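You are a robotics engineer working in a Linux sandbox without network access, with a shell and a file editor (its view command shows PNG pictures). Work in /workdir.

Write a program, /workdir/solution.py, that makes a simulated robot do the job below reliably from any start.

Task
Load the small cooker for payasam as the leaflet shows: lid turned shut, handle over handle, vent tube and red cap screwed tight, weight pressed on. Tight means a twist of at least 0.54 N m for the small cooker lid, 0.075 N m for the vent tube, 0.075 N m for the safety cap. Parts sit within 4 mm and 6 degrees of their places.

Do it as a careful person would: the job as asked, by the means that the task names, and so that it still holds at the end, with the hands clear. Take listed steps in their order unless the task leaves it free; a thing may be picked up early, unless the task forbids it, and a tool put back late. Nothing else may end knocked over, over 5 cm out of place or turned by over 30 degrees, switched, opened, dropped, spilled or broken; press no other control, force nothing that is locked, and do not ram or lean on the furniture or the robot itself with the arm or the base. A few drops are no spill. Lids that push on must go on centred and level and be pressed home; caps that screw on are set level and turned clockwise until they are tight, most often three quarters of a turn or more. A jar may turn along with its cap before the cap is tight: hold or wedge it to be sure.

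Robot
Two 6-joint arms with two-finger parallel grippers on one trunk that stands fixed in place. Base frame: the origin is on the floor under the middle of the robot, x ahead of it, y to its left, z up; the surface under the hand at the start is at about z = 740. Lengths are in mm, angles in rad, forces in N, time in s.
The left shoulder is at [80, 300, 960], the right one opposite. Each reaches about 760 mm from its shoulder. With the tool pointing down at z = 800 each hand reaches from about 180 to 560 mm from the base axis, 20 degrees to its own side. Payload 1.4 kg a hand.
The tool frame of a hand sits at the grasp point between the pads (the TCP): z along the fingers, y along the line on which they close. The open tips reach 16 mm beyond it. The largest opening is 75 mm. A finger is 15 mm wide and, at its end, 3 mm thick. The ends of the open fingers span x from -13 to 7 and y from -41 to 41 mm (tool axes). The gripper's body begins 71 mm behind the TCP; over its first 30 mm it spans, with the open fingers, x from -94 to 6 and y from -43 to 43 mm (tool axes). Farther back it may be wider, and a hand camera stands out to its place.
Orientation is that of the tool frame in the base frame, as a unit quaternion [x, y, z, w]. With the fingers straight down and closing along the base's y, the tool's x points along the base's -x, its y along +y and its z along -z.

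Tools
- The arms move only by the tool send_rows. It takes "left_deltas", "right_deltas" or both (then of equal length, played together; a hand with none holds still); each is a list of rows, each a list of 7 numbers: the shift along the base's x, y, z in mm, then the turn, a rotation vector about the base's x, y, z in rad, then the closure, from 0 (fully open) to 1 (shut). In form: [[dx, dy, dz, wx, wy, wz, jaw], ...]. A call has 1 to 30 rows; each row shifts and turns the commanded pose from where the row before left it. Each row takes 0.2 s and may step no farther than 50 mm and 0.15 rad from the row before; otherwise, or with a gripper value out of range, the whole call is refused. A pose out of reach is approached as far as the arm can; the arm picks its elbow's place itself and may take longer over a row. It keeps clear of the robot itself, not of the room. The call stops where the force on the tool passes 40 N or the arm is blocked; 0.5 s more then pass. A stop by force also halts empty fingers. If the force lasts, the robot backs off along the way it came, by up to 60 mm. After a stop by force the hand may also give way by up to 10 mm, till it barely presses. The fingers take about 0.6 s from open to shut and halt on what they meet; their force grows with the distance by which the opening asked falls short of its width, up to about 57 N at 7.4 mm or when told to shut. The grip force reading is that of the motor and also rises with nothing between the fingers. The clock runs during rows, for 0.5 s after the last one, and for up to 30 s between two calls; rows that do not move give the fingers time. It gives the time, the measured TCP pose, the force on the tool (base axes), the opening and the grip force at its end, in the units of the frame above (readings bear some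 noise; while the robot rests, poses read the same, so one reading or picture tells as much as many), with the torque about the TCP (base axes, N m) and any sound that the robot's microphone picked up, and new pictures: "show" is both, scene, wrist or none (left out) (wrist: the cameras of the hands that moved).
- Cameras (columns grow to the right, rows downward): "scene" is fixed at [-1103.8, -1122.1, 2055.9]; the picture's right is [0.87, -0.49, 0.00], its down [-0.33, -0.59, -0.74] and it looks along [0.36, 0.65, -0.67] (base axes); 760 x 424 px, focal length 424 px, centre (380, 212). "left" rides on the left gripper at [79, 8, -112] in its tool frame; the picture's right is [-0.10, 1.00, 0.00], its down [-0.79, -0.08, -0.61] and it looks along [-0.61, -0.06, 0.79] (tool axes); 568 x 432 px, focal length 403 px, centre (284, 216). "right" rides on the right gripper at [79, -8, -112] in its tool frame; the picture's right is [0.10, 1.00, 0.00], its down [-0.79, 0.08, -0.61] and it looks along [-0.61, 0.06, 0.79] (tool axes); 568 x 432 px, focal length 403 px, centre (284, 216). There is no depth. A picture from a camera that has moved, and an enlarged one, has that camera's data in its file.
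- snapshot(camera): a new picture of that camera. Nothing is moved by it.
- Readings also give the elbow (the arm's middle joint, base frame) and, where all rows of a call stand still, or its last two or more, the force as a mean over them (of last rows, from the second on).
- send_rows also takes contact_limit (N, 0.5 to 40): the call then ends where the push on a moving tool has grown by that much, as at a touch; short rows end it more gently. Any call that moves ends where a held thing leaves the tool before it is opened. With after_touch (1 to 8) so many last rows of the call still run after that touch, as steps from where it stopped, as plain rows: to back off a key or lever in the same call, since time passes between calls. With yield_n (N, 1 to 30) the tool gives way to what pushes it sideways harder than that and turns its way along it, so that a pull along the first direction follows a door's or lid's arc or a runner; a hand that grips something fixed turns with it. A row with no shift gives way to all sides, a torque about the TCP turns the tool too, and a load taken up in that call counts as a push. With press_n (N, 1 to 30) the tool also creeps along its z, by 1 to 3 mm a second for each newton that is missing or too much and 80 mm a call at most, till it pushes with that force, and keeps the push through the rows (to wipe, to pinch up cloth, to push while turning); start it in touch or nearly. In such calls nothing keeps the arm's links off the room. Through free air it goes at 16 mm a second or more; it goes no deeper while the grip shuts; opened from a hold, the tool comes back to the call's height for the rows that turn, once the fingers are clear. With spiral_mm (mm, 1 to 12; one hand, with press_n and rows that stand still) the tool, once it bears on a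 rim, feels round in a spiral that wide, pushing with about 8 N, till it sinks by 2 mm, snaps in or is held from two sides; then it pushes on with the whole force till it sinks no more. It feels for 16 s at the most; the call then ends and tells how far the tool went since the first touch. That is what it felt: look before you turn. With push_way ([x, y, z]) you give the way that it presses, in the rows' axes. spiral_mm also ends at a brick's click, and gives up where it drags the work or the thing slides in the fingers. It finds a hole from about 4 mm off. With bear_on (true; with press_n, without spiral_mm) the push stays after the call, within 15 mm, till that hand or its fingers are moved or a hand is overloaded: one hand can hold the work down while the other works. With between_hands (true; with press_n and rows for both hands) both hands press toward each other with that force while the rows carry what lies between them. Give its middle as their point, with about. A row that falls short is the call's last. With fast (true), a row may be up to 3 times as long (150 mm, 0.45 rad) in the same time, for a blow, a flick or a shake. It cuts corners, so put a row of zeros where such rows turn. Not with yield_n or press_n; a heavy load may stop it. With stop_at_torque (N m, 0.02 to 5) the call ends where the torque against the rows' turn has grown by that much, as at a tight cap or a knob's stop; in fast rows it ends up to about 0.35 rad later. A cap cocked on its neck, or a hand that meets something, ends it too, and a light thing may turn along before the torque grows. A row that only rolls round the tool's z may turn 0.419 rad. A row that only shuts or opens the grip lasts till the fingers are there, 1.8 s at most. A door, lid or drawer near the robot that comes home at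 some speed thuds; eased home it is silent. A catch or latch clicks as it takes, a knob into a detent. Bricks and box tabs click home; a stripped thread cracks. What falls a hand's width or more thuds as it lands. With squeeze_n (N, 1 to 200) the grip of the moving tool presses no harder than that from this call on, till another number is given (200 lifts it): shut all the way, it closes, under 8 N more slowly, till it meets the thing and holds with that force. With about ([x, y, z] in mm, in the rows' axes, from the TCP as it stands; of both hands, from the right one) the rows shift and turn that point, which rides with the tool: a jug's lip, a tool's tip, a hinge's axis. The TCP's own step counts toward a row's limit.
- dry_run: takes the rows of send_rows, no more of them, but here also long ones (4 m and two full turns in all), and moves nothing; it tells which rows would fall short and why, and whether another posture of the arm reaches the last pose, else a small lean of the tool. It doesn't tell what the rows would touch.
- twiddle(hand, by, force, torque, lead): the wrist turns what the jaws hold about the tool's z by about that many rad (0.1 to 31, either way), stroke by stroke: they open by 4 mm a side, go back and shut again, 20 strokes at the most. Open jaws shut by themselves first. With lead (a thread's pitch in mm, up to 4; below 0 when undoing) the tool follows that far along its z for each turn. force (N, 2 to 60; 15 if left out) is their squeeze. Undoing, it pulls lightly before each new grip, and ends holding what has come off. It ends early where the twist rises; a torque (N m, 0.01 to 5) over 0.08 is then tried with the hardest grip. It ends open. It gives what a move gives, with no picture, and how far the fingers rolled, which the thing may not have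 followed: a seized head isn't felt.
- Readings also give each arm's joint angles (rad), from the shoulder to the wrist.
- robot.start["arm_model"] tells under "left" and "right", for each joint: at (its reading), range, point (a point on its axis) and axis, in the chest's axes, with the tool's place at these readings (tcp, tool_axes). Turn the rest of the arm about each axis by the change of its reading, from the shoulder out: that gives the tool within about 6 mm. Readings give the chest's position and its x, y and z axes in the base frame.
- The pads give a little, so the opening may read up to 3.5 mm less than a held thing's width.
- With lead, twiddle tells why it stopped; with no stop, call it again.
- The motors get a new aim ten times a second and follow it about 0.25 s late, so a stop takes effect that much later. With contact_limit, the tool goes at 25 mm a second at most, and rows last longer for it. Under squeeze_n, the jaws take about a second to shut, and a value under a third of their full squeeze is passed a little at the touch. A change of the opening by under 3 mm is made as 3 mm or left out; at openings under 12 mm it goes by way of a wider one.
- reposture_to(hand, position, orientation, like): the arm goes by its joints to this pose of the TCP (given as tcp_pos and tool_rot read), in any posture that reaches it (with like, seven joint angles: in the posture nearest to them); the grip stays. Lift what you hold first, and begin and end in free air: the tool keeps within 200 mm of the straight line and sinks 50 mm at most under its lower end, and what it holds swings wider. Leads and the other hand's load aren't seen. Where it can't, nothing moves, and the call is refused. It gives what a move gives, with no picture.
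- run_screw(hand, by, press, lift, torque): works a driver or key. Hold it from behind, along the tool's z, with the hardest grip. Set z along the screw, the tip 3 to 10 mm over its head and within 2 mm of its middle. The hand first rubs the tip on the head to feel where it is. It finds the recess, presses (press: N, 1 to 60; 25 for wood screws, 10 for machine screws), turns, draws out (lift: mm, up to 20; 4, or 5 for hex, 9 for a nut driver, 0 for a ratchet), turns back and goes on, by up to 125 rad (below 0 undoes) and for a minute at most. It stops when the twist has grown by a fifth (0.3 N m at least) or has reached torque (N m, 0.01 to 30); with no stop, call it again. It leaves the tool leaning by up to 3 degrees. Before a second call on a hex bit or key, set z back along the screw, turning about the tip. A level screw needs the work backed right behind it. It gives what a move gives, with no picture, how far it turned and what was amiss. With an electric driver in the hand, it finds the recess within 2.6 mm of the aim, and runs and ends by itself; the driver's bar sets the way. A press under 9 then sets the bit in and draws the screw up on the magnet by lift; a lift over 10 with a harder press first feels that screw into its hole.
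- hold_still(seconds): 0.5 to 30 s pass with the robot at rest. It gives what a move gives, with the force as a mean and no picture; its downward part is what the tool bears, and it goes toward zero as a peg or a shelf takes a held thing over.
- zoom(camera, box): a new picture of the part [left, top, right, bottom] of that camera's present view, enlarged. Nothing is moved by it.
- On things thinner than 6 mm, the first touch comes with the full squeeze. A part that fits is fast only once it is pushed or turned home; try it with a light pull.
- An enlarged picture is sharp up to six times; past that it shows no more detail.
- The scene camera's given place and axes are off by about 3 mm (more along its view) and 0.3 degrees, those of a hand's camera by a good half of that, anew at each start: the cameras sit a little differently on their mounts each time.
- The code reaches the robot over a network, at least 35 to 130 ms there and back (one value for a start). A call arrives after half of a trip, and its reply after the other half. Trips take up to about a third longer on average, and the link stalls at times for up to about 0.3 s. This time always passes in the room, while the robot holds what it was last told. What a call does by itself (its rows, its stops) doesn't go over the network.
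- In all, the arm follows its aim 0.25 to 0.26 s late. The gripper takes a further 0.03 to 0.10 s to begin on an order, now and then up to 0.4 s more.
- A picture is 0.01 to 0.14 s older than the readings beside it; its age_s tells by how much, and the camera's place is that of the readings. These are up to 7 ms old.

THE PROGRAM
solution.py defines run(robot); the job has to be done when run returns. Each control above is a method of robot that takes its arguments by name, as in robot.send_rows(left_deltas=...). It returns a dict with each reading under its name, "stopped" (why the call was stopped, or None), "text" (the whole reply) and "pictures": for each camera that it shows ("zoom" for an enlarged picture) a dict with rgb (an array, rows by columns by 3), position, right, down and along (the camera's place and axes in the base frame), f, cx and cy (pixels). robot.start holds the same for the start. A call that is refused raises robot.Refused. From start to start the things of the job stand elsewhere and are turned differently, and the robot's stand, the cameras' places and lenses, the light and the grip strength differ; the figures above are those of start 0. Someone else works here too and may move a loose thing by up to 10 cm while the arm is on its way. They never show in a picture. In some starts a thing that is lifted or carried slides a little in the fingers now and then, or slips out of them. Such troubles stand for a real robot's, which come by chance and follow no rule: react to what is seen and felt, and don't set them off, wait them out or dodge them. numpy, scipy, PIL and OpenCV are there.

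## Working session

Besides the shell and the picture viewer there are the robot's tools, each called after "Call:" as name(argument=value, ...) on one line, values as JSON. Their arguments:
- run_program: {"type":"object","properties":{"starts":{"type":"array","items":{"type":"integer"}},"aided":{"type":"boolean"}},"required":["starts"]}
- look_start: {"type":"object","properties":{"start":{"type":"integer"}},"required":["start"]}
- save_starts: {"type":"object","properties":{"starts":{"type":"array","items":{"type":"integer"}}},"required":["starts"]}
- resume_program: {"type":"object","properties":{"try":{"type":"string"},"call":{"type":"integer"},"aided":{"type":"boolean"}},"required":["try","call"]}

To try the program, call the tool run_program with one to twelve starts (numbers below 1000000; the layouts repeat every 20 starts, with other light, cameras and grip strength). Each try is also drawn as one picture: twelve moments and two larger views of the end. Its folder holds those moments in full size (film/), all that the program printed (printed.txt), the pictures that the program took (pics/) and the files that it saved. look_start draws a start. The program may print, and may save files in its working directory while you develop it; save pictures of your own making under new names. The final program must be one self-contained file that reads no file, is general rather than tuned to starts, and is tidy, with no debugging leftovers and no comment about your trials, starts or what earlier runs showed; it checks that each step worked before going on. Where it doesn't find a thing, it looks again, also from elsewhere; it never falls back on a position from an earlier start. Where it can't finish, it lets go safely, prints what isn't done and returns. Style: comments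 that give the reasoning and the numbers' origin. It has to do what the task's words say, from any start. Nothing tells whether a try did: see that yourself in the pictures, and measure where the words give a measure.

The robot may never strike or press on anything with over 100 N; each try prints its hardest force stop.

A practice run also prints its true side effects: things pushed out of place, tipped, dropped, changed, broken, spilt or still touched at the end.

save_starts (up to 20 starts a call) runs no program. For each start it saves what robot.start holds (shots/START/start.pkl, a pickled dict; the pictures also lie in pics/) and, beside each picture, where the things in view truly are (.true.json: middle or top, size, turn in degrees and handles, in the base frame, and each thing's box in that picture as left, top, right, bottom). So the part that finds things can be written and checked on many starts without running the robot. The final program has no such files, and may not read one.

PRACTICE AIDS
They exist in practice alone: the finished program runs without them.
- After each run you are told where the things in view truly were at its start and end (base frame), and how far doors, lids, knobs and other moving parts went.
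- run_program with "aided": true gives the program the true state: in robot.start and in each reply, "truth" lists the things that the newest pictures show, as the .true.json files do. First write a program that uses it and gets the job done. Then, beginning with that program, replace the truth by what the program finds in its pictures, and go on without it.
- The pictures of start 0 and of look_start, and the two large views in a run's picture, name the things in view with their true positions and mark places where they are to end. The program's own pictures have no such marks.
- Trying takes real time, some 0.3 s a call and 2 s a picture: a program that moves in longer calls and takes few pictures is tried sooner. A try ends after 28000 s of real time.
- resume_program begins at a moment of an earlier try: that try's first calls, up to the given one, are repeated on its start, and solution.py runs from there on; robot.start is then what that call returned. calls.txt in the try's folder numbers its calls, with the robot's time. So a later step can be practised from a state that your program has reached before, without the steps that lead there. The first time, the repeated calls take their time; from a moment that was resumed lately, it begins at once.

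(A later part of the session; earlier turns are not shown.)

```bash
cd /workdir && cat src/70_handling.py
```

```text
# ---------------------------------------------------------------- grasps

HOVER = 45.0       # from this far above a grasp the camera sees the part and the fingers touch nothing
FINGERTIP = 16.4
EMPTY = 0.4        # empty fingers shut to 0.0; the thinnest wall reads 0.8 or more


class Grasp:
    """A way to hold a part: the tool's pose G in the part's frame, and the width that the fingers close on.

    The hand may come askew by a turn about the place it grips; closing, it brings the part round.
    """

    def __init__(self, G, width, spare=21.0, squeeze=200, cost=0.0, skew=(0, 0, 0)):
        self.G, self.width, self.opening, self.squeeze, self.cost = G, width, width + spare, squeeze, cost
        self.approach = turned(G, skew, apply(G, UP * 12))


def tilted(tilt, point, beyond):
    """The tool, tilted about its closing axis (degrees), with its fingertips that far beyond a point."""
    return pose(Ry(-tilt * DEG) @ DOWN, point) @ at(0.5, 0, beyond - FINGERTIP)


def pinches(radius, top, depth, width, tilts):
    """Grasps on a round wall from either side, with the fingers' lowest corner depth below its top."""
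    grasps = []
    for tilt, side in zip(*grid_of(tilts, (1, -1))):
        R = Ry(-tilt * DEG) @ DOWN
        finger = hand_balls(width)[:, :3] @ R.T
        x, _, z = finger[finger[:, 2].argmin()]
        grasps.append(Grasp(pose(R, (3 - x, side * radius, top - depth - z)), width, cost=tilt / 200))
    return grasps


def handle_grasps(places, height):
    """Grasps across a handle. Those with the camera facing the pot come first."""
    return [Grasp(pose(Rz(turn), (x, 0, height)) @ tilted(tilt, (0, 0, 0), 5.5), 30.0, cost=abs(tilt) / 100 + 0.2 * (turn == 0))
            for x, turn, tilt in zip(*grid_of(places, (0, np.pi), (-30, -15, 0, 10, 20, 30, 42)))]


def top_grasps(part, tips, tilts):
    """Grasps on a small part from above, with the fingertips that high over its underside."""
    return [Grasp(tilted(tilt, (0, 0, tips + 6), 6 - 0.05 * tilt), 2 * part.radius, 16, 20, tilt / 60) for tilt in tilts]


def side_grasps(part, height):
    """Grasps on a lying small part: across it at a height along its axis, or on its two ends."""
    grasps = []
    for beyond, skew in zip(*grid_of((7.4, 4.0, 1.5), (0, 15, -15, 28, -28))):
        options = dict(spare=14 + 0.5 * abs(skew), squeeze=25, cost=abs(skew) / 40 + ((7.4 - beyond) / 8) ** 2)
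        grasps += [Grasp(tilted(angle * side, (0, 0, height), beyond), 2 * part.radius, skew=(skew * DEG, 0, 0), **options)
                   for angle, side in zip(*grid_of(np.arange(45, 136, 7.5), (1, -1)))]
        for side in (1, -1):
            G = pose(Rx(side * np.pi / 2), UP * part.height / 2) @ tilted(0, (0, 0, 0), beyond)
            grasps.append(Grasp(G, part.height, skew=(0, skew * DEG, 0), **options))
    return grasps


def fingertips(way):
    """Tool poses, and their costs, at which the shut fingers stand on the origin and just reach it along way."""
    yaw, tilt, lean = grid_of(np.arange(0, 360, 15), (0, 10, 18, 26), (-16, -8, 0, 8, 16))
    R = Rz(yaw * DEG) @ Ry(-tilt * DEG) @ DOWN @ Rx(lean * DEG)
    points = hand_balls(0)[:, :3] @ R.swapaxes(1, 2)
    lowest = points[..., 2].min(1, keepdims=True)
    points = np.where(points[..., 2:] < lowest[..., None] + 7, points, np.nan)
    aside = np.cross(UP, way)
    foot = np.nanmax(points @ way, 1, keepdims=True) * way + np.nanmean(points @ aside, 1, keepdims=True) * aside + lowest * UP
    return pose(R, -foot), (tilt + np.abs(lean)) / 200


class Plan:
    """Which hand takes a part with which grasp, and the tool's poses at the pick and at the place."""

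    def __init__(self, part, hand, grasp, pick, place, good):
        self.part, self.hand, self.grasp, self.pick, self.place, self.good = part, hand, grasp, pick, place, good
        self.G = grasp.G  # how the part really hangs in the fingers, once that has been seen

    @property
    def load(self):
        return apply(inv(self.G), self.part.corners)


def best_descent(hand, poses, rise, things, opening, need=0.5, ample=8.0, costs=0.0):
    """The best of the tool poses to come straight down to from rise above, and how good it is."""
    good = np.full(len(poses), -np.inf)
    sensible = (poses[:, 2, 2] < -0.6) & (np.abs(poses[:, 2, 1]) < 0.45)
    if sensible.any():
        ways = np.stack([raised(poses[sensible], height) for height in np.linspace(0, rise, 2 + int(rise / 60))], 1)
        good[sensible] = merit(hand, ways, things, need, ample, opening=opening)
    good = good - costs
    return poses[good.argmax()], good.max()


def lower(hand, goal):
    """Comes down gently on goal unless something is in the way, and gives how far from it the tool ends.

    It goes in stages, each of which corrects the one before while the joints keep their sense of turning.
    Their friction can hold the tool up, or pass for a touch of 10 N, so a stage that fails gets a firmer try.
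    """
    for height, step in (22, 8), (10, 4), (4, 3), (0, 2):
        stage = raised(goal, height)
        if hand.tool[2, 3] > stage[2, 3] + 3 or height == 0:
            if all(hand.move(stage, step, contact_limit=limit) or hand.tool[2, 3] > stage[2, 3] + 4 for limit in (10, 18)):
                break
    return norm(gap(hand.tool, goal)[0])


# ---------------------------------------------------------------- picking and placing

class Handler:
    """Takes parts up and sets them down."""

    def __init__(self, table):
        self.table, self.rig = table, table.rig
        self.held = None       # the plan whose part is in the hand
        self.failed = []       # tool poses at which a grasp has failed

    def plan(self, part, grasps, targets, rise=HOVER, need=0.5, riders=()):
        """The best plan to take a part to one of its target poses, or None.

        targets(hand, grasp) gives a stack of poses for the part and their costs; without it the part
        stays where it is. The hand comes down from rise above and keeps need mm off all other things.
        """
        things, picks, best = self.table.things(part, *riders), [], None
        own = [thing.body for thing in (part, *riders)] if part.handled else []
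        for hand in self.rig.hands:
            for grasp in grasps:
                poses = part.T @ (at()[None] if part.handled else SPIN) @ grasp.approach
                costs = grasp.cost + sum(0.5 * (np.abs((poses - T)[:, :3] * [20, 20, 20, 1]).max((1, 2)) < 8) for T in self.failed)
                if part.small:  # the fingers have to close level with the table
                    costs = costs + 4 * np.abs(poses[:, 2, 1])
                descent = (HOVER, things + own, grasp.opening, 0.5) if targets else (rise, things, grasp.opening, need)
                picks.append((*best_descent(hand, poses, *descent, 4 if part.small else 8, costs), hand, grasp))
        for pick, good, hand, grasp in sorted(picks, key=lambda option: -option[1]):
            if good == -np.inf or (best and good + 2 <= best.good):
                break
            if not targets:
                return Plan(part, hand, grasp, pick, pick, good)
            poses, costs = targets(hand, grasp)
            place, also = best_descent(hand, poses @ grasp.G, rise, things, grasp.width + 8, need, need + 10, costs)
            if good + 2 * also > (best.good if best else -np.inf):
                best = Plan(part, hand, grasp, pick, place, good + 2 * also)
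        return best

    def reach_for(self, plan):
        """Goes to the grasp and closes the fingers. It comes down only when two looks in a row agree."""
        hand, part = plan.hand, plan.part
        self.table.park(self.rig.other(hand))
        hand.open_to(plan.grasp.opening)
        self.failed.append(plan.pick)
        self.table.go(hand, raised(plan.pick, HOVER))
        relative, last = inv(part.T) @ plan.pick, None
        for _ in range(4):
            if not self.table.measure(part, hand.look(), 6.0 if last is None else 3.0):
                break
            plan.pick = part.T @ relative
            if last is not None and norm(plan.pick[:3, 3] - last) < 2.0:
                return self.close_on(plan)
            last = plan.pick[:3, 3]
            hand.move(raised(plan.pick, 24), 10)
            hand.settle(raised(plan.pick, 24), 1.0, 2)
        raise Trouble(f"the {part.name} is not where it was")

    def close_on(self, plan):
        hand, part, grasp = plan.hand, plan.part, plan.grasp
        if lower(hand, plan.pick) > 4:
            raise Trouble(f"the fingers met something beside the {part.name}")
        if not max(EMPTY, grasp.width - 5) < hand.grip(grasp.squeeze) < grasp.width + 4:
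            raise Trouble(f"the fingers did not close on the {part.name} as they should")
        self.failed = self.failed[:-1]

    def fetch(self, plan):
        self.reach_for(plan)
        self.held, self.table.carried = plan, plan.part
        plan.hand.move(raised(plan.pick, HOVER), 8)
        self.check_grip()
        if not plan.part.small:
            self.regard(plan.hand.look())

    def check_grip(self):
        if self.held.hand.width < max(EMPTY, self.held.grasp.width - 6):
            raise Trouble(f"the {self.held.part.name} slipped out of the fingers")

    def regard(self, view):
        """Notes how the held part hangs: it droops from a pinch, and may have slid."""
        plan, part, tips, fits = self.held, self.held.part, apply(view.tool, UP * 12), []
        for shift, turn in ((1.5, 3), (4, 7)) if part.small else ((3, 5), (1.5, 6), (7, 12)):
            fits.append(fit_part(part, view, view.tool @ inv(plan.G), [shift] * 3, (turn, turn, 0.6 * turn * (not part.small)), tips))
            if borne_out(fits[-1], 0.65):
                break
        found = max(fits, key=lambda found: found.support)
        if not borne_out(found):
            raise Trouble(f"the {part.name} does not hang in the fingers as it should")
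        part.T, plan.G = found.T, inv(found.T) @ view.tool

    def carry(self, hand, goal):
        """Takes a hand, with the part that it may hold, to a tool pose. A pan has to stay level on the way."""
        if self.held is None:
            return self.table.go(hand, goal)
        part = self.held.part
        self.table.go(hand, goal, [part], self.held.load, self.held.G[2, :3] if part.face in ("yellow", "brown") else None)
        self.check_grip()

    def peek(self, hand, near):
        """Measures the cooker from a posture like the tool pose near, so that the arm errs alike in both.

        Right over the cooker the camera would look past it. So the hand stands back and aside
        until the cooker shows beside the fingers and their load.
        """
        table, cooker, load = self.table, self.table.cooker, self.held.load if self.held else None
        view = View(hand, hand.whole)  # only its geometry is used
        free = view.free.copy()
        if self.held:
            ahead = load[apply(inv(hand.mount), load)[:, 2] > 20]
            cv2.fillPoly(free, [cv2.convexHull(np.round(view.project(apply(view.tool, ahead))).astype(np.int32))], 0)
        back, side, up, yaw = grid_of(np.arange(0, 201, 40.0), np.arange(-150, 151, 50.0), (0, 45, 90), np.arange(-60, 61, 20) * DEG)
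        facing = bearing(near[:3, :3] @ hand.mount[:3, 2])
        poses = pose(Rz(yaw) @ near[:3, :3], near[:3, 3] + np.stack([-back, side, up], 1) @ Rz(facing).T)
        rim = apply(cooker.T, ring(87, COOKER_RIM, 12)[:, 0])
        share = sample(free, view.project(apply(view.tool @ inv(poses), rim))).mean(1)
        change = np.abs(hand.joints_for(poses) - hand.joints_for(near))[:, :5].sum(1)
        good = 3 * np.minimum(share, 0.8) - 0.4 * change - norm(poses[:, :3, 3] - near[:3, 3]) / 500
        best = np.argsort(-good)[:200]
        good = good[best] + 0.5 * merit(hand, poses[best, None], table.things(table.carried), 12, 25, load=load)
        if good.max() == -np.inf:
            raise Trouble("the hand finds no place to look at the cooker from")
        self.carry(hand, poses[best[good.argmax()]])
        view = hand.look()
        if self.held:
            self.regard(view)
        if not table.measure(cooker, view, aslant=True):
            raise Trouble("the cooker is not where it was")

    def set_down(self, goal, slack=8.5):
        """Lowers the held part to a tool pose and lets go."""
        hand, part, grasp = self.held.hand, self.held.part, self.held.grasp
        short = lower(hand, raised(goal, -1.0))
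        self.check_grip()
        if short > slack:
            raise Trouble(f"the {part.name} met something on its way down")
        self.release(goal @ inv(grasp.G))

    def release(self, T):
        """Lets go of the held part, which then stands at the pose T."""
        hand, part = self.held.hand, self.held.part
        hand.open_to(hand.width + (16 if part.small or part.handled else 6))
        part.T, self.held, self.table.carried = T, None, None

    def rise(self, hand, height=HOVER):
        hand.move(raised(hand.tool, 15), 4)
        hand.move(raised(hand.tool, height - 15), 12)

    def free_spot(self, hand, part):
        """A level place with room round it that the hand can reach, and how good it is, in mm.

        It lies as nearly as may be 370 mm from the shoulder that is nearest to the cooker: there that arm is most agile.
        """
        table, places = self.table, MAP[::5, ::5].reshape(-1, 3)
        places = places[(np.abs(table.off_trays(places)) > part.radius + 20) & (inside(table.top, places) > part.radius + 30)]
        places = places + UP * table.floor(places)[:, None]
        others = table.things(part, *table.furniture) + FIXTURES[1:]
        room = np.min([distance(thing.solids, thing.T, places + UP * z) for thing in others for z in (10, 95)], 0) - part.radius
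        own = SHOULDER[hand.side]
        away = places - (own if part.handled else min(SHOULDER.values(), key=lambda point: norm(point - table.cooker.place)))
        good = (np.minimum(room, 110) - 1000 * (room < 15) - np.abs(norm(away[:, :2]) - 370) - 0.1 * np.abs(away[:, 1])
                - 3 * np.maximum(norm((places - own)[:, :2]) - 500, 0))
        return places[good.argmax()], good.max()

    def shift(self, plan):
        """Carries out a plan that ends on the table."""
        if plan is None:
            raise Trouble("no hand can take the part where it lies")
        part = plan.part
        self.fetch(plan)
        self.carry(plan.hand, raised(plan.place, HOVER))
        self.set_down(plan.place)
        if part.small and part.T[2, 2] > 0.9:
            part.T = pose(p=[*part.place[:2], self.table.floor(part.place)])
        self.rise(plan.hand)

    def bring_closer(self, part, grasps, yaw=None):
        """Sets a part that lies awkwardly down again at a better place, turned toward yaw if that is given."""
        targets, others = {}, self.table.things(part, *self.table.furniture) + FIXTURES[1:]
        for hand in self.rig.hands:
            spot, good = self.free_spot(hand, part)
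            poses = pose(p=spot) @ SPIN
            room = np.min([distance(thing.solids, thing.T, apply(poses, part.corners)).min(1) for thing in others], 0)
            turn = 0 if yaw is None else np.abs(wrap(bearing(poses[:, :3, 0]) - yaw))
            targets[hand] = poses, np.where(room > 10, 0.5 * turn + (110 - good) / 200, np.inf)
        self.shift(self.plan(part, grasps, lambda hand, grasp: targets[hand]))

    def stand_up(self, part, height):
        """Turns a lying part upright, or failing that lays it down so that it can be stood up next.

        The hand can tilt by some 45 degrees, once at the pick and once at the place. The part may be
        let go leaning by up to 20 degrees: it would topple only beyond 40.
        """
        spots = {hand: self.free_spot(hand, part)[0] for hand in self.rig.hands}
        leans = np.array([0, 7, 14, 20])

        def upright(hand, grasp):
            side = np.sign(grasp.G[0, 2])
            leaning = [turned(at(), [0, side * lean * DEG, 0], np.array([side * part.radius, 0, 0])) for lean in leans]
            return np.concatenate([pose(p=spots[hand]) @ SPIN @ T for T in leaning]), np.repeat(leans / 60, len(SPIN))

        grasps = side_grasps(part, height)
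        square = [grasp for grasp in grasps if grasp.width < part.height and grasp.cost < 0.6 and grasp.G[2, 2] < -0.3]
        plan = self.plan(part, square, upright, 30)
        if plan is None:
            now, spot = part.T, spots[min(self.rig.hands, key=lambda hand: norm(part.place - SHOULDER[hand.side]))]
            poses, costs = [], []
            for yaw in np.arange(0, 360, 40) * DEG:
                part.T = pose(Rz(yaw) @ Ry(np.pi / 2), spot + UP * part.radius) @ at(z=-part.height / 2)
                then = self.plan(part, square, upright, 30)
                poses.extend(part.T @ SPIN)
                costs.extend([-0.3 * then.good if then else 3.0] * len(SPIN))
            part.T, poses = now, np.array(poses)
            plan = self.plan(part, grasps, lambda hand, grasp: (poses, 1 + np.array(costs) + 4 * np.abs((poses @ grasp.G)[:, 2, 1])), 30)
        self.shift(plan)

    def let_go(self):
        """After trouble: puts back what is still held, and takes the hands up and away."""
        plan = self.held
        if plan and plan.hand.width > EMPTY:
            self.clear_off(plan.hand)
            self.carry(plan.hand, raised(plan.pick, HOVER))
            self.set_down(plan.pick, slack=HOVER)
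            plan.part.T = plan.pick @ inv(plan.grasp.G)
        elif plan:  # it has fallen, and is first sought beneath the hand
            was, now = plan.pick @ inv(plan.grasp.G), plan.hand.tool @ inv(plan.G)
            plan.part.T = pose(Rz(bearing(now[:3, 1]) - bearing(was[:3, 1])) @ was[:3, :3], [*now[:2, 3], was[2, 3]])
        self.held = self.table.carried = None
        for hand in self.rig.hands:
            if hand.jaw == 1:
                hand.open_to(hand.width + 8)
            self.clear_off(hand)

    def clear_off(self, hand):
        """Lifts a hand straight up until it is free of everything."""
        way = raised(hand.tool, np.arange(0, 180, 8.0)[:, None])
        way = way[:1 + int(np.cumprod(hand.margin(way[1:]) > 0).sum())]
        free = clearance(hand, way, self.table.things(self.table.carried), load=self.held.load if self.held else None) > 20
        hand.follow(way[1:free.argmax() + 1 if free.any() else None])
```

```bash
cd /workdir && cat src/80_steps.py src/90_run.py
```

```text
# ---------------------------------------------------------------- the job

class Layer:
    """How a round part goes into or onto the cooker.

    seat is the height of its underside there, over the cooker's, and within how far off its axis it may
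    be left. push is where the fingertips slide it: how far ahead of its axis, and how high.
    The gripper's body fits into the pot only if the hand leans inward, and the part with it, by lean
    degrees. wall is where it is pinched: radius, top, depth and thickness. From there its far side
    droops by up to droop mm. Let go, it drifts toward that side by drift mm times its slope.
    """

    def __init__(self, seat, within, push, lean=0, wall=None, droop=0, drift=0):
        self.seat, self.within, self.push, self.lean, self.wall, self.drift = seat, within, push, lean, wall, drift
        self.rise = max(30, COOKER_RIM + 15 + droop - seat)

    def grasps(self, tilts):
        if self.wall:
            return pinches(*self.wall, tilts)
        return [Grasp(tilted(tilt, (0, 0, 20), 7), 19.0, cost=tilt / 200) for tilt in tilts]  # by the knob


PAN_WALL = (53.3, 36, 10.5, 3)
LAYERS = {"grid": Layer(4, 2.2, (0, 11), 13, (58.5, 18, 7.5, 3), 15, 5),
          "dal pan": Layer(16, 2.0, (51.2, 30), 9, PAN_WALL, 5, 9),
          "jaggery pan": Layer(47, 2.7, (51.2, 30), 3, PAN_WALL, 5),
          "pan cover": Layer(76.5, 2.9, (-10, 17)),
          "gasket": Layer(GASKET_SEAT, 2.7, (70, 2), 0, (77.5, 10.5, 5.5, 13), 20)}
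LID_SEAT = 112.0
SWUNG = 6 * DEG         # the lid is pushed round till it is this far from shut, should the cooker stand still
SPANNED = 18 * DEG      # handles that far apart fit between the open fingers with 4 mm to spare on each side
HANDLE_WAY = 140 * DEG  # the cooker's handle points between the arms, where the left one can bring the lid


class Post:
    """What a small part goes onto: its place x along the lid, and the heights over the boss there of its tip
    and of the part's seat. beneath are the edges (radius, height) that still show under the part.
    waist is where the part is held when it lies.
    """

    def __init__(self, x, tip, seat, beneath, waist):
        self.x, self.tip, self.seat, self.beneath, self.waist = x, tip, seat, beneath, waist


POSTS = {"vent tube": Post(0, 9, 0, [(10.4, 0), (10.4, -2)], 9), "red cap": Post(OUTER_STUD, 9, 0, [(10.4, 0)], 8),
         "weight": Post(0, 32, 18, [(10, 13), (10, 0), (10.4, -2)], 14)}
TIPS = 2.5               # the fingertips end this high over a small part's underside


def stroke(way):
    """The angle of a stroke along poses 5 degrees apart; the wrist rolls by little more than 200 degrees."""
    return np.clip(5 * len(way) - 5, 5, 200) * DEG


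def strain(places):
    """How far the arms have to stretch to a cooker at the places. The right one needs more in hand, for the screws."""
    return np.maximum(norm((places - SHOULDER["left"])[..., :2]) - 100, norm((places - SHOULDER["right"])[..., :2]))


class Job:
    """The steps of the job. Each can be begun again after trouble, and returns only when it sees its work done."""

    def __init__(self, robot):
        self.rig = Rig(robot)
        self.table = Table(self.rig)
        self.handler = Handler(self.table)
        self.cooker, *self.layers, self.lid, self.vent, self.cap, self.weight = self.table.parts

    # ------------------------------------------------------------ the cooker's place

    def station(self):
        """The best place that the cooker can slide to between the trays."""
        table, cooker = self.table, self.cooker
        places = cooker.place + np.stack(grid_of(np.arange(-250, 101, 5.0), np.arange(-150, 151, 5.0), 0), 1)
        way = cooker.place + (places - cooker.place) * np.linspace(0.2, 1, 5)[:, None, None]
        others = table.things(cooker, *table.loaded, *table.furniture)
        room = np.min([table.off_trays(way)] + [distance(thing.solids, thing.T, way + UP * 10) - 10 for thing in others], (0, 1))
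        # The pot's radius is 78 mm. It stays wholly on the table, its handle clear of the robot.
        free = (room > min(88, table.off_trays(cooker.place))) & (inside(table.top, places) > 80) & (places[:, 0] > 335)
        places = np.vstack([places[free], cooker.place])
        return places[(strain(places) + 0.15 * norm(places - cooker.place)).argmin()]

    def draw_near(self):
        """Slides the cooker by its handle to where both arms can work on it, and gives a view of it there."""
        table, handler, cooker = self.table, self.handler, self.cooker
        for _ in range(4):
            view = table.locate(cooker)
            goal = pose(Rz(HANDLE_WAY), self.station())
            turned_well = self.lid in table.loaded or abs(wrap(cooker.yaw - HANDLE_WAY)) < 15 * DEG
            if turned_well and strain(cooker.place) < max(410, strain(goal[:3, 3]) + 30) and cooker.place[0] > 310:
                return view
            way = line(pose(Rz(cooker.yaw), cooker.place), goal, 8.0, 0.04)
            others = table.things(cooker, *table.loaded)

            def ends(hand, grasp):
                """As far along the way as this hand and grasp get."""
                count = int(np.cumprod(merit(hand, (way @ grasp.G)[:, None], others, 5, opening=grasp.opening) > -np.inf).sum())
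                return way[max(count, 1) - 1][None], 3 * (1 - count / len(way)) if count else np.inf

            plan = handler.plan(cooker, handle_grasps((115, 140, 165), 102 if self.lid in table.loaded else 92), ends, riders=table.loaded)
            if plan is None:
                raise Trouble("no hand can take the cooker's handle")
            end = plan.place @ inv(plan.grasp.G)
            handler.reach_for(plan)
            start = pose(Rz(cooker.yaw), cooker.place)
            stopped = plan.hand.follow(line(start, end, 8.0, 0.04) @ inv(start) @ plan.hand.tool)
            table.put(cooker, plan.hand.tool @ inv(plan.pick) @ start)
            table.put(cooker, pose(Rz(cooker.yaw), [*cooker.place[:2], TABLE]))
            plan.hand.open_to(plan.grasp.opening)
            handler.rise(plan.hand)
            if stopped:
                raise Trouble("the cooker would not slide")
        raise Trouble("the cooker does not come to a good place")

    # ------------------------------------------------------------ grid, pans, cover and gasket

    def aim(self, part):
        """Where a layer's underside belongs. It nests in the layer below, so it goes halfway to that one's axis."""
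        aim = self.cooker.place + UP * LAYERS[part.name].seat
        index = self.layers.index(part)
        return aim + (0.5 * (self.layers[index - 1].place - aim) * [1, 1, 0] if 0 < index < 4 else 0)

    def put_in(self, part):
        """Takes a layer from the table to its seat."""
        handler, layer = self.handler, LAYERS[part.name]

        def seats(hand, grasp):
            side = np.sign(grasp.G[1, 3])
            return pose(p=self.aim(part)) @ SPIN @ turned(at(), [side * layer.lean * DEG, 0, 0], np.array([0, -side * 50.0, 0])), 0.0

        plan = handler.plan(part, layer.grasps((0, 10, 15, 20, 25, 30)), seats, layer.rise, need=-1)
        if plan is None:
            return handler.bring_closer(part, layer.grasps((0, 15, 30, 38, 45)))
        hand = plan.hand
        handler.fetch(plan)
        handler.peek(hand, raised(plan.place, layer.rise))
        # The part droops from the pinch. It is let go as its low edge touches, and then falls flat.
        hanging = plan.place @ inv(plan.G)
        slope = hanging[:3, 2] * [1, 1, 0]
        lands = hanging[:3, 3] + layer.drift * slope - UP * (part.radius - 6) * norm(slope)
        goal = shifted(plan.place, self.aim(part) - lands)
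        handler.carry(hand, raised(goal, layer.rise))
        hand.settle(raised(goal, layer.rise), 1.0, 2)
        handler.set_down(goal)
        part.T = pose(p=self.aim(part))
        handler.rise(hand, layer.rise + 10)

    def inspect(self, part, view):
        """Notes a layer's pose in a view into the cooker, and tells whether it is there at all."""
        guess = pose(p=self.cooker.place + UP * LAYERS[part.name].seat)
        top = UP * part.circles[0][1]
        for shifts, turns, least in ((4, 4, 2), (2, 2, 0), FOUND), ((14, 14, 6), (6, 6, 0), 0.5):
            found = fit_part(part, view, guess, shifts, turns, apply(guess, top), hidden_by([self.cooker]))
            if borne_out(found, least) and (not part.face or face_of(view, apply(found.T, top - UP * 6)) == part.face):
                part.T = found.T
                return True
        return False

    def sits_right(self, part, grace):
        """Whether a layer is on its seat. One that rides on the rim below is 5 mm higher there, and over 2.3 mm aside."""
        layer, index = LAYERS[part.name], self.layers.index(part)
        off = part.place - self.cooker.place - UP * layer.seat
        nested = not 0 < index < 4 or norm((part.place - self.layers[index - 1].place)[:2]) < 2.5 + grace
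        level = angle_between(part.T[:3, 2], UP) < 2.5 * DEG
        return nested and level and off[2] < 4.5 + grace and norm(off[:2]) < min(3.4, layer.within + grace)

    def nudge(self, part, way, lag):
        """Slides a layer along way with the shut fingers. The soft arm has to aim farther by lag.

        They push at its rim from the inside. They don't get to the grid's rim, so they press on its plate and drag it.
        """
        table, handler, layer = self.table, self.handler, LAYERS[part.name]
        (radius, height), dragged = layer.push, part.face == "holed"
        poses, costs = fingertips(unit(way))
        poses = shifted(poses, self.aim(part) + radius * unit(way) + UP * height)
        options = [(*best_descent(hand, shifted(poses, poses[:, :3, 0] * [off, off, 0]), layer.rise, table.things(part), 0, -1,
                                  costs=costs + off / 100), hand) for hand in self.rig.hands for off in (0, 15, 30)[:1 + 2 * dragged]]
        end, good, hand = max(options, key=lambda option: option[1])
        if good == -np.inf:
            raise Trouble(f"the {part.name} sits off its place and no hand can get at it")
        run_up = 0 if dragged else 8 * unit(way)
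        start, was = shifted(end, -way - run_up), self.cooker.place
        table.park(self.rig.other(hand))
        hand.open_to(0)
        if dragged:  # down there the camera does not see the grid, and the gripper has little room
            handler.peek(hand, raised(start, layer.rise))
            start = shifted(start, self.cooker.place - was)
        table.go(hand, raised(start, layer.rise))
        hand.settle(raised(start, layer.rise), 1.0, 2)
        if not dragged:
            hand.move(raised(start, 22), 10, contact_limit=18)
            found = fit_part(part, hand.look(), part.T, (3, 3, 2), (0, 0, 0), hidden=hidden_by([self.cooker]))
            if not borne_out(found):
                raise Trouble(f"the {part.name} is not where it was")
            start = shifted(start, (found.place - part.place) * [1, 1, 0])
        if lower(hand, start) > 6:
            raise Trouble(f"the fingers don't get down to the {part.name}")
        hand.slide(run_up + way + lag * unit(way), **(dict(press_n=3, push_way=[0, 0, -1]) if dragged else {}))
        handler.rise(hand, layer.rise + 10)

    def load(self, part):
        """Gets a layer into its place. The longer that takes, the nearer to the task's 4 mm it is let be."""
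        lag, way = 4.0 if part.face == "holed" else 1.5, np.zeros(3)
        for count in range(9):
            if not self.inspect(part, self.draw_near()):
                self.table.locate(part)
                self.put_in(part)
            elif self.sits_right(part, 0.3 * max(count - 1, 0)):
                part.T = pose(p=[*part.place[:2], TABLE + LAYERS[part.name].seat])
                return self.table.loaded.append(part)
            else:
                way, before = (self.aim(part) - part.place) * [1, 1, 0], way
                lag = np.clip(lag + way @ unit(before), 0, 10)  # by as much as the last nudge fell short
                self.nudge(part, way, lag)
        raise Trouble(f"the {part.name} does not come to sit right")

    # ------------------------------------------------------------ the lid

    def lid_seat(self, turn):
        return pose(Rz(self.cooker.yaw + turn), self.cooker.place + UP * LID_SEAT)

    def see_lid(self):
        """Looks whether the lid lies on the cooker, and if so notes how both are turned. Tells whether it is seated."""
        table, cooker, lid = self.table, self.cooker, self.lid
        view, was_on = table.look_over(cooker) or table.locate(cooker), lid in table.loaded
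        for _ in range(2):
            guess = lid.T if was_on else self.lid_seat(ARROW)
            found = fit(lid.shape, [view], guess, (5, 5, 4), (3, 3, 5), apply(guess, UP * LID_EDGE))
            if borne_out(found, handle=True) or not was_on:
                break
            view = table.locate(lid)
        if not borne_out(found, handle=True):
            table.loaded = [part for part in table.loaded if part is not lid]
            return False
        if not was_on:
            table.loaded.append(lid)
        seated = angle_between(found.T[:3, 2], UP) < 2.0 * DEG and found.place[2] < TABLE + LID_SEAT + 4.5
        if seated:  # the lid's skirt centres it on the cooker
            table.put(cooker, pose(Rz(cooker.yaw), [*found.place[:2], TABLE]))
        lid.T = self.lid_seat(bearing(found.T[:3, 0]) - cooker.yaw) if seated else found.T
        return seated

    @property
    def apart(self):
        """How far the lid has yet to turn."""
        return wrap(self.lid.yaw - self.cooker.yaw)

    def see_handles(self, hand):
        """Notes how lid and cooker are turned, as a hand over their handles sees it."""
        view, cooker, lid = hand.look(), self.cooker, self.lid
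        if not self.table.measure(lid, view):
            raise Trouble("the cooker is not where it was")
        shape, hidden, on_top = lambda eye: handle_outline(eye, 84, 85, 100), hidden_by([lid]), lid.T

        def score(T):
            points, tangents = seen_edges(shape, view, T, hidden)
            return view.closeness(points, tangents, 0.8).sum() if len(points) else 0

        guess = max(pose(Rz(lid.yaw + np.arange(-42, 12, 0.7) * DEG), cooker.place), key=score)
        found = fit(shape, [view], guess, (0.7, 0.7, 1.5), (0, 0, 0.7), hidden=hidden)
        if found.support > FOUND and found.count > 12:  # once in line, the cooker's handle does not show
            self.table.put(cooker, pose(Rz(bearing(apply(found.T, [130, 0, 0]) - cooker.place)), cooker.place))
            lid.T = on_top

    def put_lid_on(self):
        """Sets the lid on level with its arrow over the cooker's handle, where its lugs pass the cooker's."""
        table, handler, lid = self.table, self.handler, self.lid
        if lid not in table.loaded:
            self.draw_near()
            table.locate(lid)
        plan = handler.plan(lid, handle_grasps((112, 125), 10), lambda hand, grasp: (self.lid_seat(ARROW)[None], 0.0), 40)
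< truncated lines 274-278 >
...60))
        goal = self.lid_seat(ARROW) @ plan.G
        handler.carry(plan.hand, raised(goal, 35))
        plan.hand.settle(raised(goal, 35), 1.0, 2)
        handler.set_down(goal, 14)
        lid.T = self.lid_seat(ARROW)
        handler.rise(plan.hand)

    def over_handles(self, plan, height):
        if plan is None:
            raise Trouble("no hand can reach the handles")
        self.table.park(self.rig.other(plan.hand))
        plan.hand.open_to(FULL_OPENING)
        self.table.go(plan.hand, raised(plan.pick, height))
        self.see_handles(plan.hand)
        return plan.hand

    def swing_lid(self):
        """Pushes the lid's handle round till the cooker turns along. Loose fingers can't tilt the lid, as a grip could."""
        lid = self.lid
        plan = self.handler.plan(lid, handle_grasps((140, 160), 13), lambda hand, grasp: (self.lid_seat(SWUNG)[None], 0.0))
        hand = self.over_handles(plan, HOVER)
        if self.apart < SPANNED:
            return
        hand.open_to(plan.grasp.opening)
        if lower(hand, lid.T @ plan.grasp.G) > 4:
            raise Trouble("the fingers don't get round the lid's handle")
        hand.open_to(34)
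        hand.follow(line(lid.T, self.lid_seat(SWUNG), turn=0.025) @ plan.grasp.G)
        lid.T = self.lid_seat(SWUNG + 3 * DEG)
        hand.open_to(FULL_OPENING)
        self.handler.rise(hand)
        self.see_handles(hand)

    def tighten_lid(self):
        """Squeezes the two handles into line, and then the lid against its stop. Tells whether it met that.

        For the second squeeze the fingers lean by 12 degrees, so that one bears on the lid's handle alone and
        the other on the cooker's. 8 N at 112 mm from the axis is a twist of 0.9 N m, well over what is asked.
        """
        table, cooker, lid, hinge = self.table, self.cooker, self.lid, UP * 107
        grasps = [Grasp(pose(Rz(turn), hinge + [x, 0, 0]) @ tilted(tilt, (0, 0, 0), 20), 30, 45, cost=(x + abs(tilt) / 3) / 30)
                  for x, turn, tilt in zip(*grid_of((112, 118, 125, 135), (0, np.pi), (-30, -15, 0, 15, 30, 40)))]
        leaning = turned(at(), [12 * DEG, 0, 0], hinge)
        both = Part("handles", cooker.solids, cooker.shape, cooker.circles)
        both.T = pose(Rz(cooker.yaw + self.apart / 2), cooker.place)
        plan = self.handler.plan(both, grasps, lambda hand, grasp: ((both.T @ leaning)[None], 0.0), 60, riders=[cooker, *table.loaded])
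        hand = self.over_handles(plan, 65)
        if self.apart > SPANNED + 2 * DEG:
            return False
        between = pose(Rz(cooker.yaw + self.apart / 2), cooker.place)
        if lower(hand, between @ plan.grasp.G) > 5:
            raise Trouble("the fingers don't get round both handles")
        in_line = hand.grip(16)
        hand.open_to(54)
        hand.move(between @ leaning @ plan.grasp.G, 5)
        hand.settle(between @ leaning @ plan.grasp.G, 1.0, 2)
        at_stop = hand.grip(8)
        hand.open_to(FULL_OPENING)
        hand.move(between @ plan.grasp.G, 5)
        table.put(cooker, between)
        lid.T = self.lid_seat(0)
        self.handler.rise(hand, 65)
        self.see_handles(hand)
        # The handles are 30 mm wide. Slanted across both they measure 36 mm, or 32 if the lid slid on.
        return in_line < 34 and 33 < at_stop < 41 and abs(self.apart) < 4 * DEG

    def close_lid(self):
        for _ in range(10):
            if not self.see_lid():
                self.put_lid_on()
            elif self.apart > SPANNED:
                self.swing_lid()
            elif self.tighten_lid():
                return
        raise Trouble("the lid does not turn shut")

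    # ------------------------------------------------------------ vent tube, cap and weight

    def seat(self, part):
        post = POSTS[part.name]
        return apply(self.lid.T, [post.x, 0, BOSS_TOP + post.seat])

    def sweep(self, hand, part, grasp):
        """The longest run of tool poses, 5 degrees apart and clockwise, that hold a part on its post with a grasp."""
        seat = self.seat(part)
        poses = pose(Rz(bearing(seat - SHOULDER[hand.side]) - np.arange(-130, 131, 5) * DEG), seat) @ grasp.G
        good = (hand.margin(raised(poses, 5)) > 0.07) & (clearance(hand, poses, self.table.things(part), 38) > -1.5)
        run = max((k[good[k]] for k in np.split(np.arange(len(good)), np.nonzero(~good)[0])), key=len)
        # It has to begin where the hand can come down from above.
        return poses[run[np.cumsum(hand.margin(raised(poses[run], HOVER)) > 0.04) > 0]]

    def post_shape(self, part):
        """The shape of what a part goes onto, with its origin on the boss."""
        return self.vent.shape if part is self.weight else STUD

    def on_post(self, part, view):
        """How far over its seat a small part sits on its post, or None if it is not there. Notes its place.

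        That height is read off the edges that show beneath the part, which takes a view from aslant.
        """
        post, seat = POSTS[part.name], self.seat(part)
        close = view.hand.zoom(seat + UP * (part.height - post.seat) / 2, 36)
        found = fit(part.shape, [close], pose(p=seat + UP * 2), (2.5, 2.5, 3), (3, 3, 0), grain=0.25)
        bare = fit(self.post_shape(part), [close], pose(p=seat - UP * post.seat), (2.5, 2.5, 2), grain=0.25)
        if not borne_out(found) or found.support < bare.support:
            return None
        self.table.put(self.lid, shifted(self.lid.T, (found.place - seat) * [0.7, 0.7, 0]))
        part.T = pose(p=self.seat(part))
        edges = np.concatenate([ring(radius, z - post.seat, 1.0) for radius, z in post.beneath])
        edges = edges[edges[:, 0, :2] @ unit((close.eye - seat)[:2]) > 4]
        seated, _ = best_of(edges, raised(found.T, -np.arange(0, post.tip / 2, 0.25)[:, None]), [close], 0.1)
        return found.place[2] - seated[2, 3]

    def slip_on(self, part):
        """Takes an upright part and slips it over its post. Gives the plan by which it is still held, or None."""
        table, handler, post = self.table, self.handler, POSTS[part.name]

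        def starts(hand, grasp):
            """A screw is set on with the wrist wound back. The tool is tilted only where it would not reach otherwise."""
            poses = self.sweep(hand, part, grasp)
            to_go = np.arange(len(poses), 0, -1) * 5 * DEG
            if len(poses) < 12:
                return at()[None], np.inf
            return poses @ inv(grasp.G), 0.0 if part is self.weight else 0.3 * np.maximum(220 * DEG - to_go, 0)

        plan = handler.plan(part, top_grasps(part, TIPS, (0, 10, 20, 30)), starts, need=-2)
        if plan is None:
            return handler.bring_closer(part, top_grasps(part, TIPS, (0, 15, 30, 42)))
        hand, hover = plan.hand, UP * (post.tip - post.seat + 2.5 * part.radius)  # from there the post's tip shows
        yaw = (plan.place @ inv(plan.grasp.G))[:3, :3]
        handler.fetch(plan)
        handler.carry(hand, shifted(plan.place, hover))
        for phase in range(4):
            hand.settle(pose(yaw, self.seat(part) + hover) @ plan.grasp.G, 1.0, 2)
            if not table.measure(self.lid, hand.look()):
                raise Trouble("the cooker is not where it was")
            close = hand.zoom(self.seat(part) + 0.75 * hover, 32)
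            handler.regard(close)
            found = fit(self.post_shape(part), [close], pose(p=self.seat(part) - UP * post.seat),
                        (2, 2, 0.3), hidden=hidden_by([part]), grain=0.25)
            if not borne_out(found):
                raise Trouble(f"the place for the {part.name} does not show")
            upright = swing(part.T[:3, 2], UP) @ part.T[:3, :3]
            over = pose(upright, found.place + UP * (post.tip + 2)) @ plan.G
            # The hole leaves 1 mm of play and lets the part sink 5 mm; failing that, it is sought round about.
            for offset in (np.zeros(3), *(1.5 * heading(np.arange(3) * 2.1 + phase))):
                lower(hand, shifted(over, offset))
                hand.settle(shifted(over, offset), 0.6, 3)
                hand.sink(7)
                if hand.tool[2, 3] < over[2, 3] - 4.6:
                    handler.check_grip()
                    return plan
                hand.sink(-10)
        raise Trouble(f"the {part.name} does not find its place")

    def bring(self, part):
        """Gets a small part from wherever it lies onto its post. Gives the plan by which it is still held."""
        for _ in range(6):
            self.table.locate(part)
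            if part.T[2, 2] < 0.9:
                self.handler.stand_up(part, POSTS[part.name].waist)
                continue
            plan = self.slip_on(part)
            if plan:
                return plan
        raise Trouble(f"the {part.name} can't be brought to its place")

    def twist(self, hand, part, angle):
        """Turns the hand clockwise about the part's post, lets go and rolls back."""
        start, count = hand.tool, int(angle / (8 * DEG)) + 1
        way = [turned(start, -UP * angle * k / count, self.seat(part)) for k in range(1, count + 1)]
        hand.follow([*way, way[-1]], stop_at_torque=0.45)
        torque = hand.read("ft_torque")[2]
        hand.open_to(2 * part.radius + 18)
        done = int(norm(gap(start, hand.tool)[1]) / angle * count) if angle < np.pi else count
        hand.follow([*way[:done][::-2], start, start])
        return torque

    def reach_round(self, part):
        """Puts the open fingers round a part that is on its post. Gives the hand and its grasp."""
        table = self.table
        options = [(hand, grasp) for hand in self.rig.hands for grasp in top_grasps(part, TIPS, (0, 10, 20, 30))]
        hand, grasp = max(options, key=lambda option: len(self.sweep(option[0], part, option[1])) - 30 * option[1].cost)
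        if len(self.sweep(hand, part, grasp)) < 12:
            raise Trouble(f"no hand can reach the {part.name}")
        table.park(self.rig.other(hand))
        hand.open_to(2 * part.radius + 18)
        table.go(hand, raised(self.sweep(hand, part, grasp)[0], HOVER))
        if not table.measure(self.lid, hand.look()) or lower(hand, raised(self.sweep(hand, part, grasp)[0], 3)) > 4:
            raise Trouble(f"the fingers don't get round the {part.name}")
        return hand, grasp

    def start_thread(self, part):
        """Brings a part to its stud and gives it a first stroke, pressing lightly. Gives the hand and its grasp."""
        plan = self.bring(part)
        hand, way = plan.hand, self.sweep(plan.hand, part, plan.grasp)
        self.handler.held = self.table.carried = None
        part.T = pose(p=self.seat(part))
        hand.sink(2)
        self.twist(hand, part, stroke(way[np.abs(way - hand.tool)[:, :3, :3].sum((1, 2)).argmin():]))
        hand.sink(-2)
        return hand, plan.grasp

    def wind(self, part, hand, grasp):
        """Screws a part down till it sinks no more, and ends with a short stroke in a hard grip.

        A stroke takes it down by 0.7 mm. Held with 8 N, it slips in the fingers once it is on its seat.
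        """
        before = np.inf
        for count in range(16):
            height = self.on_post(part, hand.look())
            if height is None:
                raise Trouble(f"the {part.name} is no longer on its stud")
            down, before = before - 0.4 < height < 1.5, height
            way = raised(self.sweep(hand, part, grasp), min(height, 4))
            hand.settle(way[0], 0.8, 3)
            if abs(hand.grip(200 if down else 8 if count < 8 else 12) - 2 * part.radius) > 4:
                raise Trouble(f"the fingers did not close on the {part.name} as they should")
            if height > 3.5:  # the thread has not caught yet
                hand.sink(2)
            self.twist(hand, part, 40 * DEG if down else stroke(way))
            if down:
                self.table.put(self.lid, turned(self.lid.T, -UP * 18 * DEG, part.place))
                return self.handler.rise(hand, 60)
        raise Trouble(f"the {part.name} does not screw down")

    def screw_on(self, part):
        """Screws the vent tube or the cap on.

        It is tight when it has turned the whole cooker along: that takes 0.25 N m or more, three times what is asked.
        """
        for _ in range(4):
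            there = self.on_post(part, self.draw_near()) is not None
            yaw = self.lid.yaw
            self.wind(part, *(self.reach_round(part) if there else self.start_thread(part)))
            if self.on_post(part, self.table.locate(self.lid)) is not None and wrap(yaw - self.lid.yaw) > 6 * DEG:
                self.table.loaded.append(part)
                return
        raise Trouble(f"the {part.name} does not get tight")

    def press_on(self, part):
        """Presses the weight onto the vent tube. Such a fit takes up to 25 N."""
        for _ in range(3):
            there = self.on_post(part, self.draw_near()) is not None
            hand = self.reach_round(part)[0] if there else self.bring(part).hand
            self.handler.held = self.table.carried = None
            part.T = pose(p=self.seat(part))
            hand.grip()
            hand.send(hand.rest(15), press_n=28, push_way=[0, 0, -1])
            hand.sink(-4)
            hand.open_to(2 * part.radius + 18)
            height = self.on_post(part, hand.look())
            self.handler.rise(hand, 60)
            if height is not None and height < 1.5:
                self.table.loaded.append(part)
                return
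        raise Trouble("the weight does not go home")


# ---------------------------------------------------------------- the run

def attempt(job, step, *arguments):
    """Does a step. After trouble it lets go and begins the step again, which starts with a fresh look."""
    for tries_left in range(5, -1, -1):
        try:
            if tries_left in (3, 1) and job.table.top is not None:
                job.table.look_round()
            return step(*arguments)
        except (Trouble, job.rig.robot.Refused) as trouble:
            print(f"Trouble: {trouble}.")
            job.handler.let_go()
            if not tries_left:
                raise


def run(robot):
    job = Job(robot)
    steps = [("find the parts", job.table.survey),
             *((f"put the {part.name} in place", job.load, part) for part in job.layers),
             ("turn the lid shut", job.close_lid),
             ("screw on the vent tube", job.screw_on, job.vent),
             ("screw on the red cap", job.screw_on, job.cap),
             ("press on the weight", job.press_on, job.weight),
             ("take the hands clear", job.table.park, *job.rig.hands)]
    try:
        while steps:
            attempt(job, *steps[0][1:])
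            steps.pop(0)
        print("Done.")
    except (Trouble, robot.Refused):
        print("Not done: " + "; ".join(step[0] for step in steps) + ".")
```

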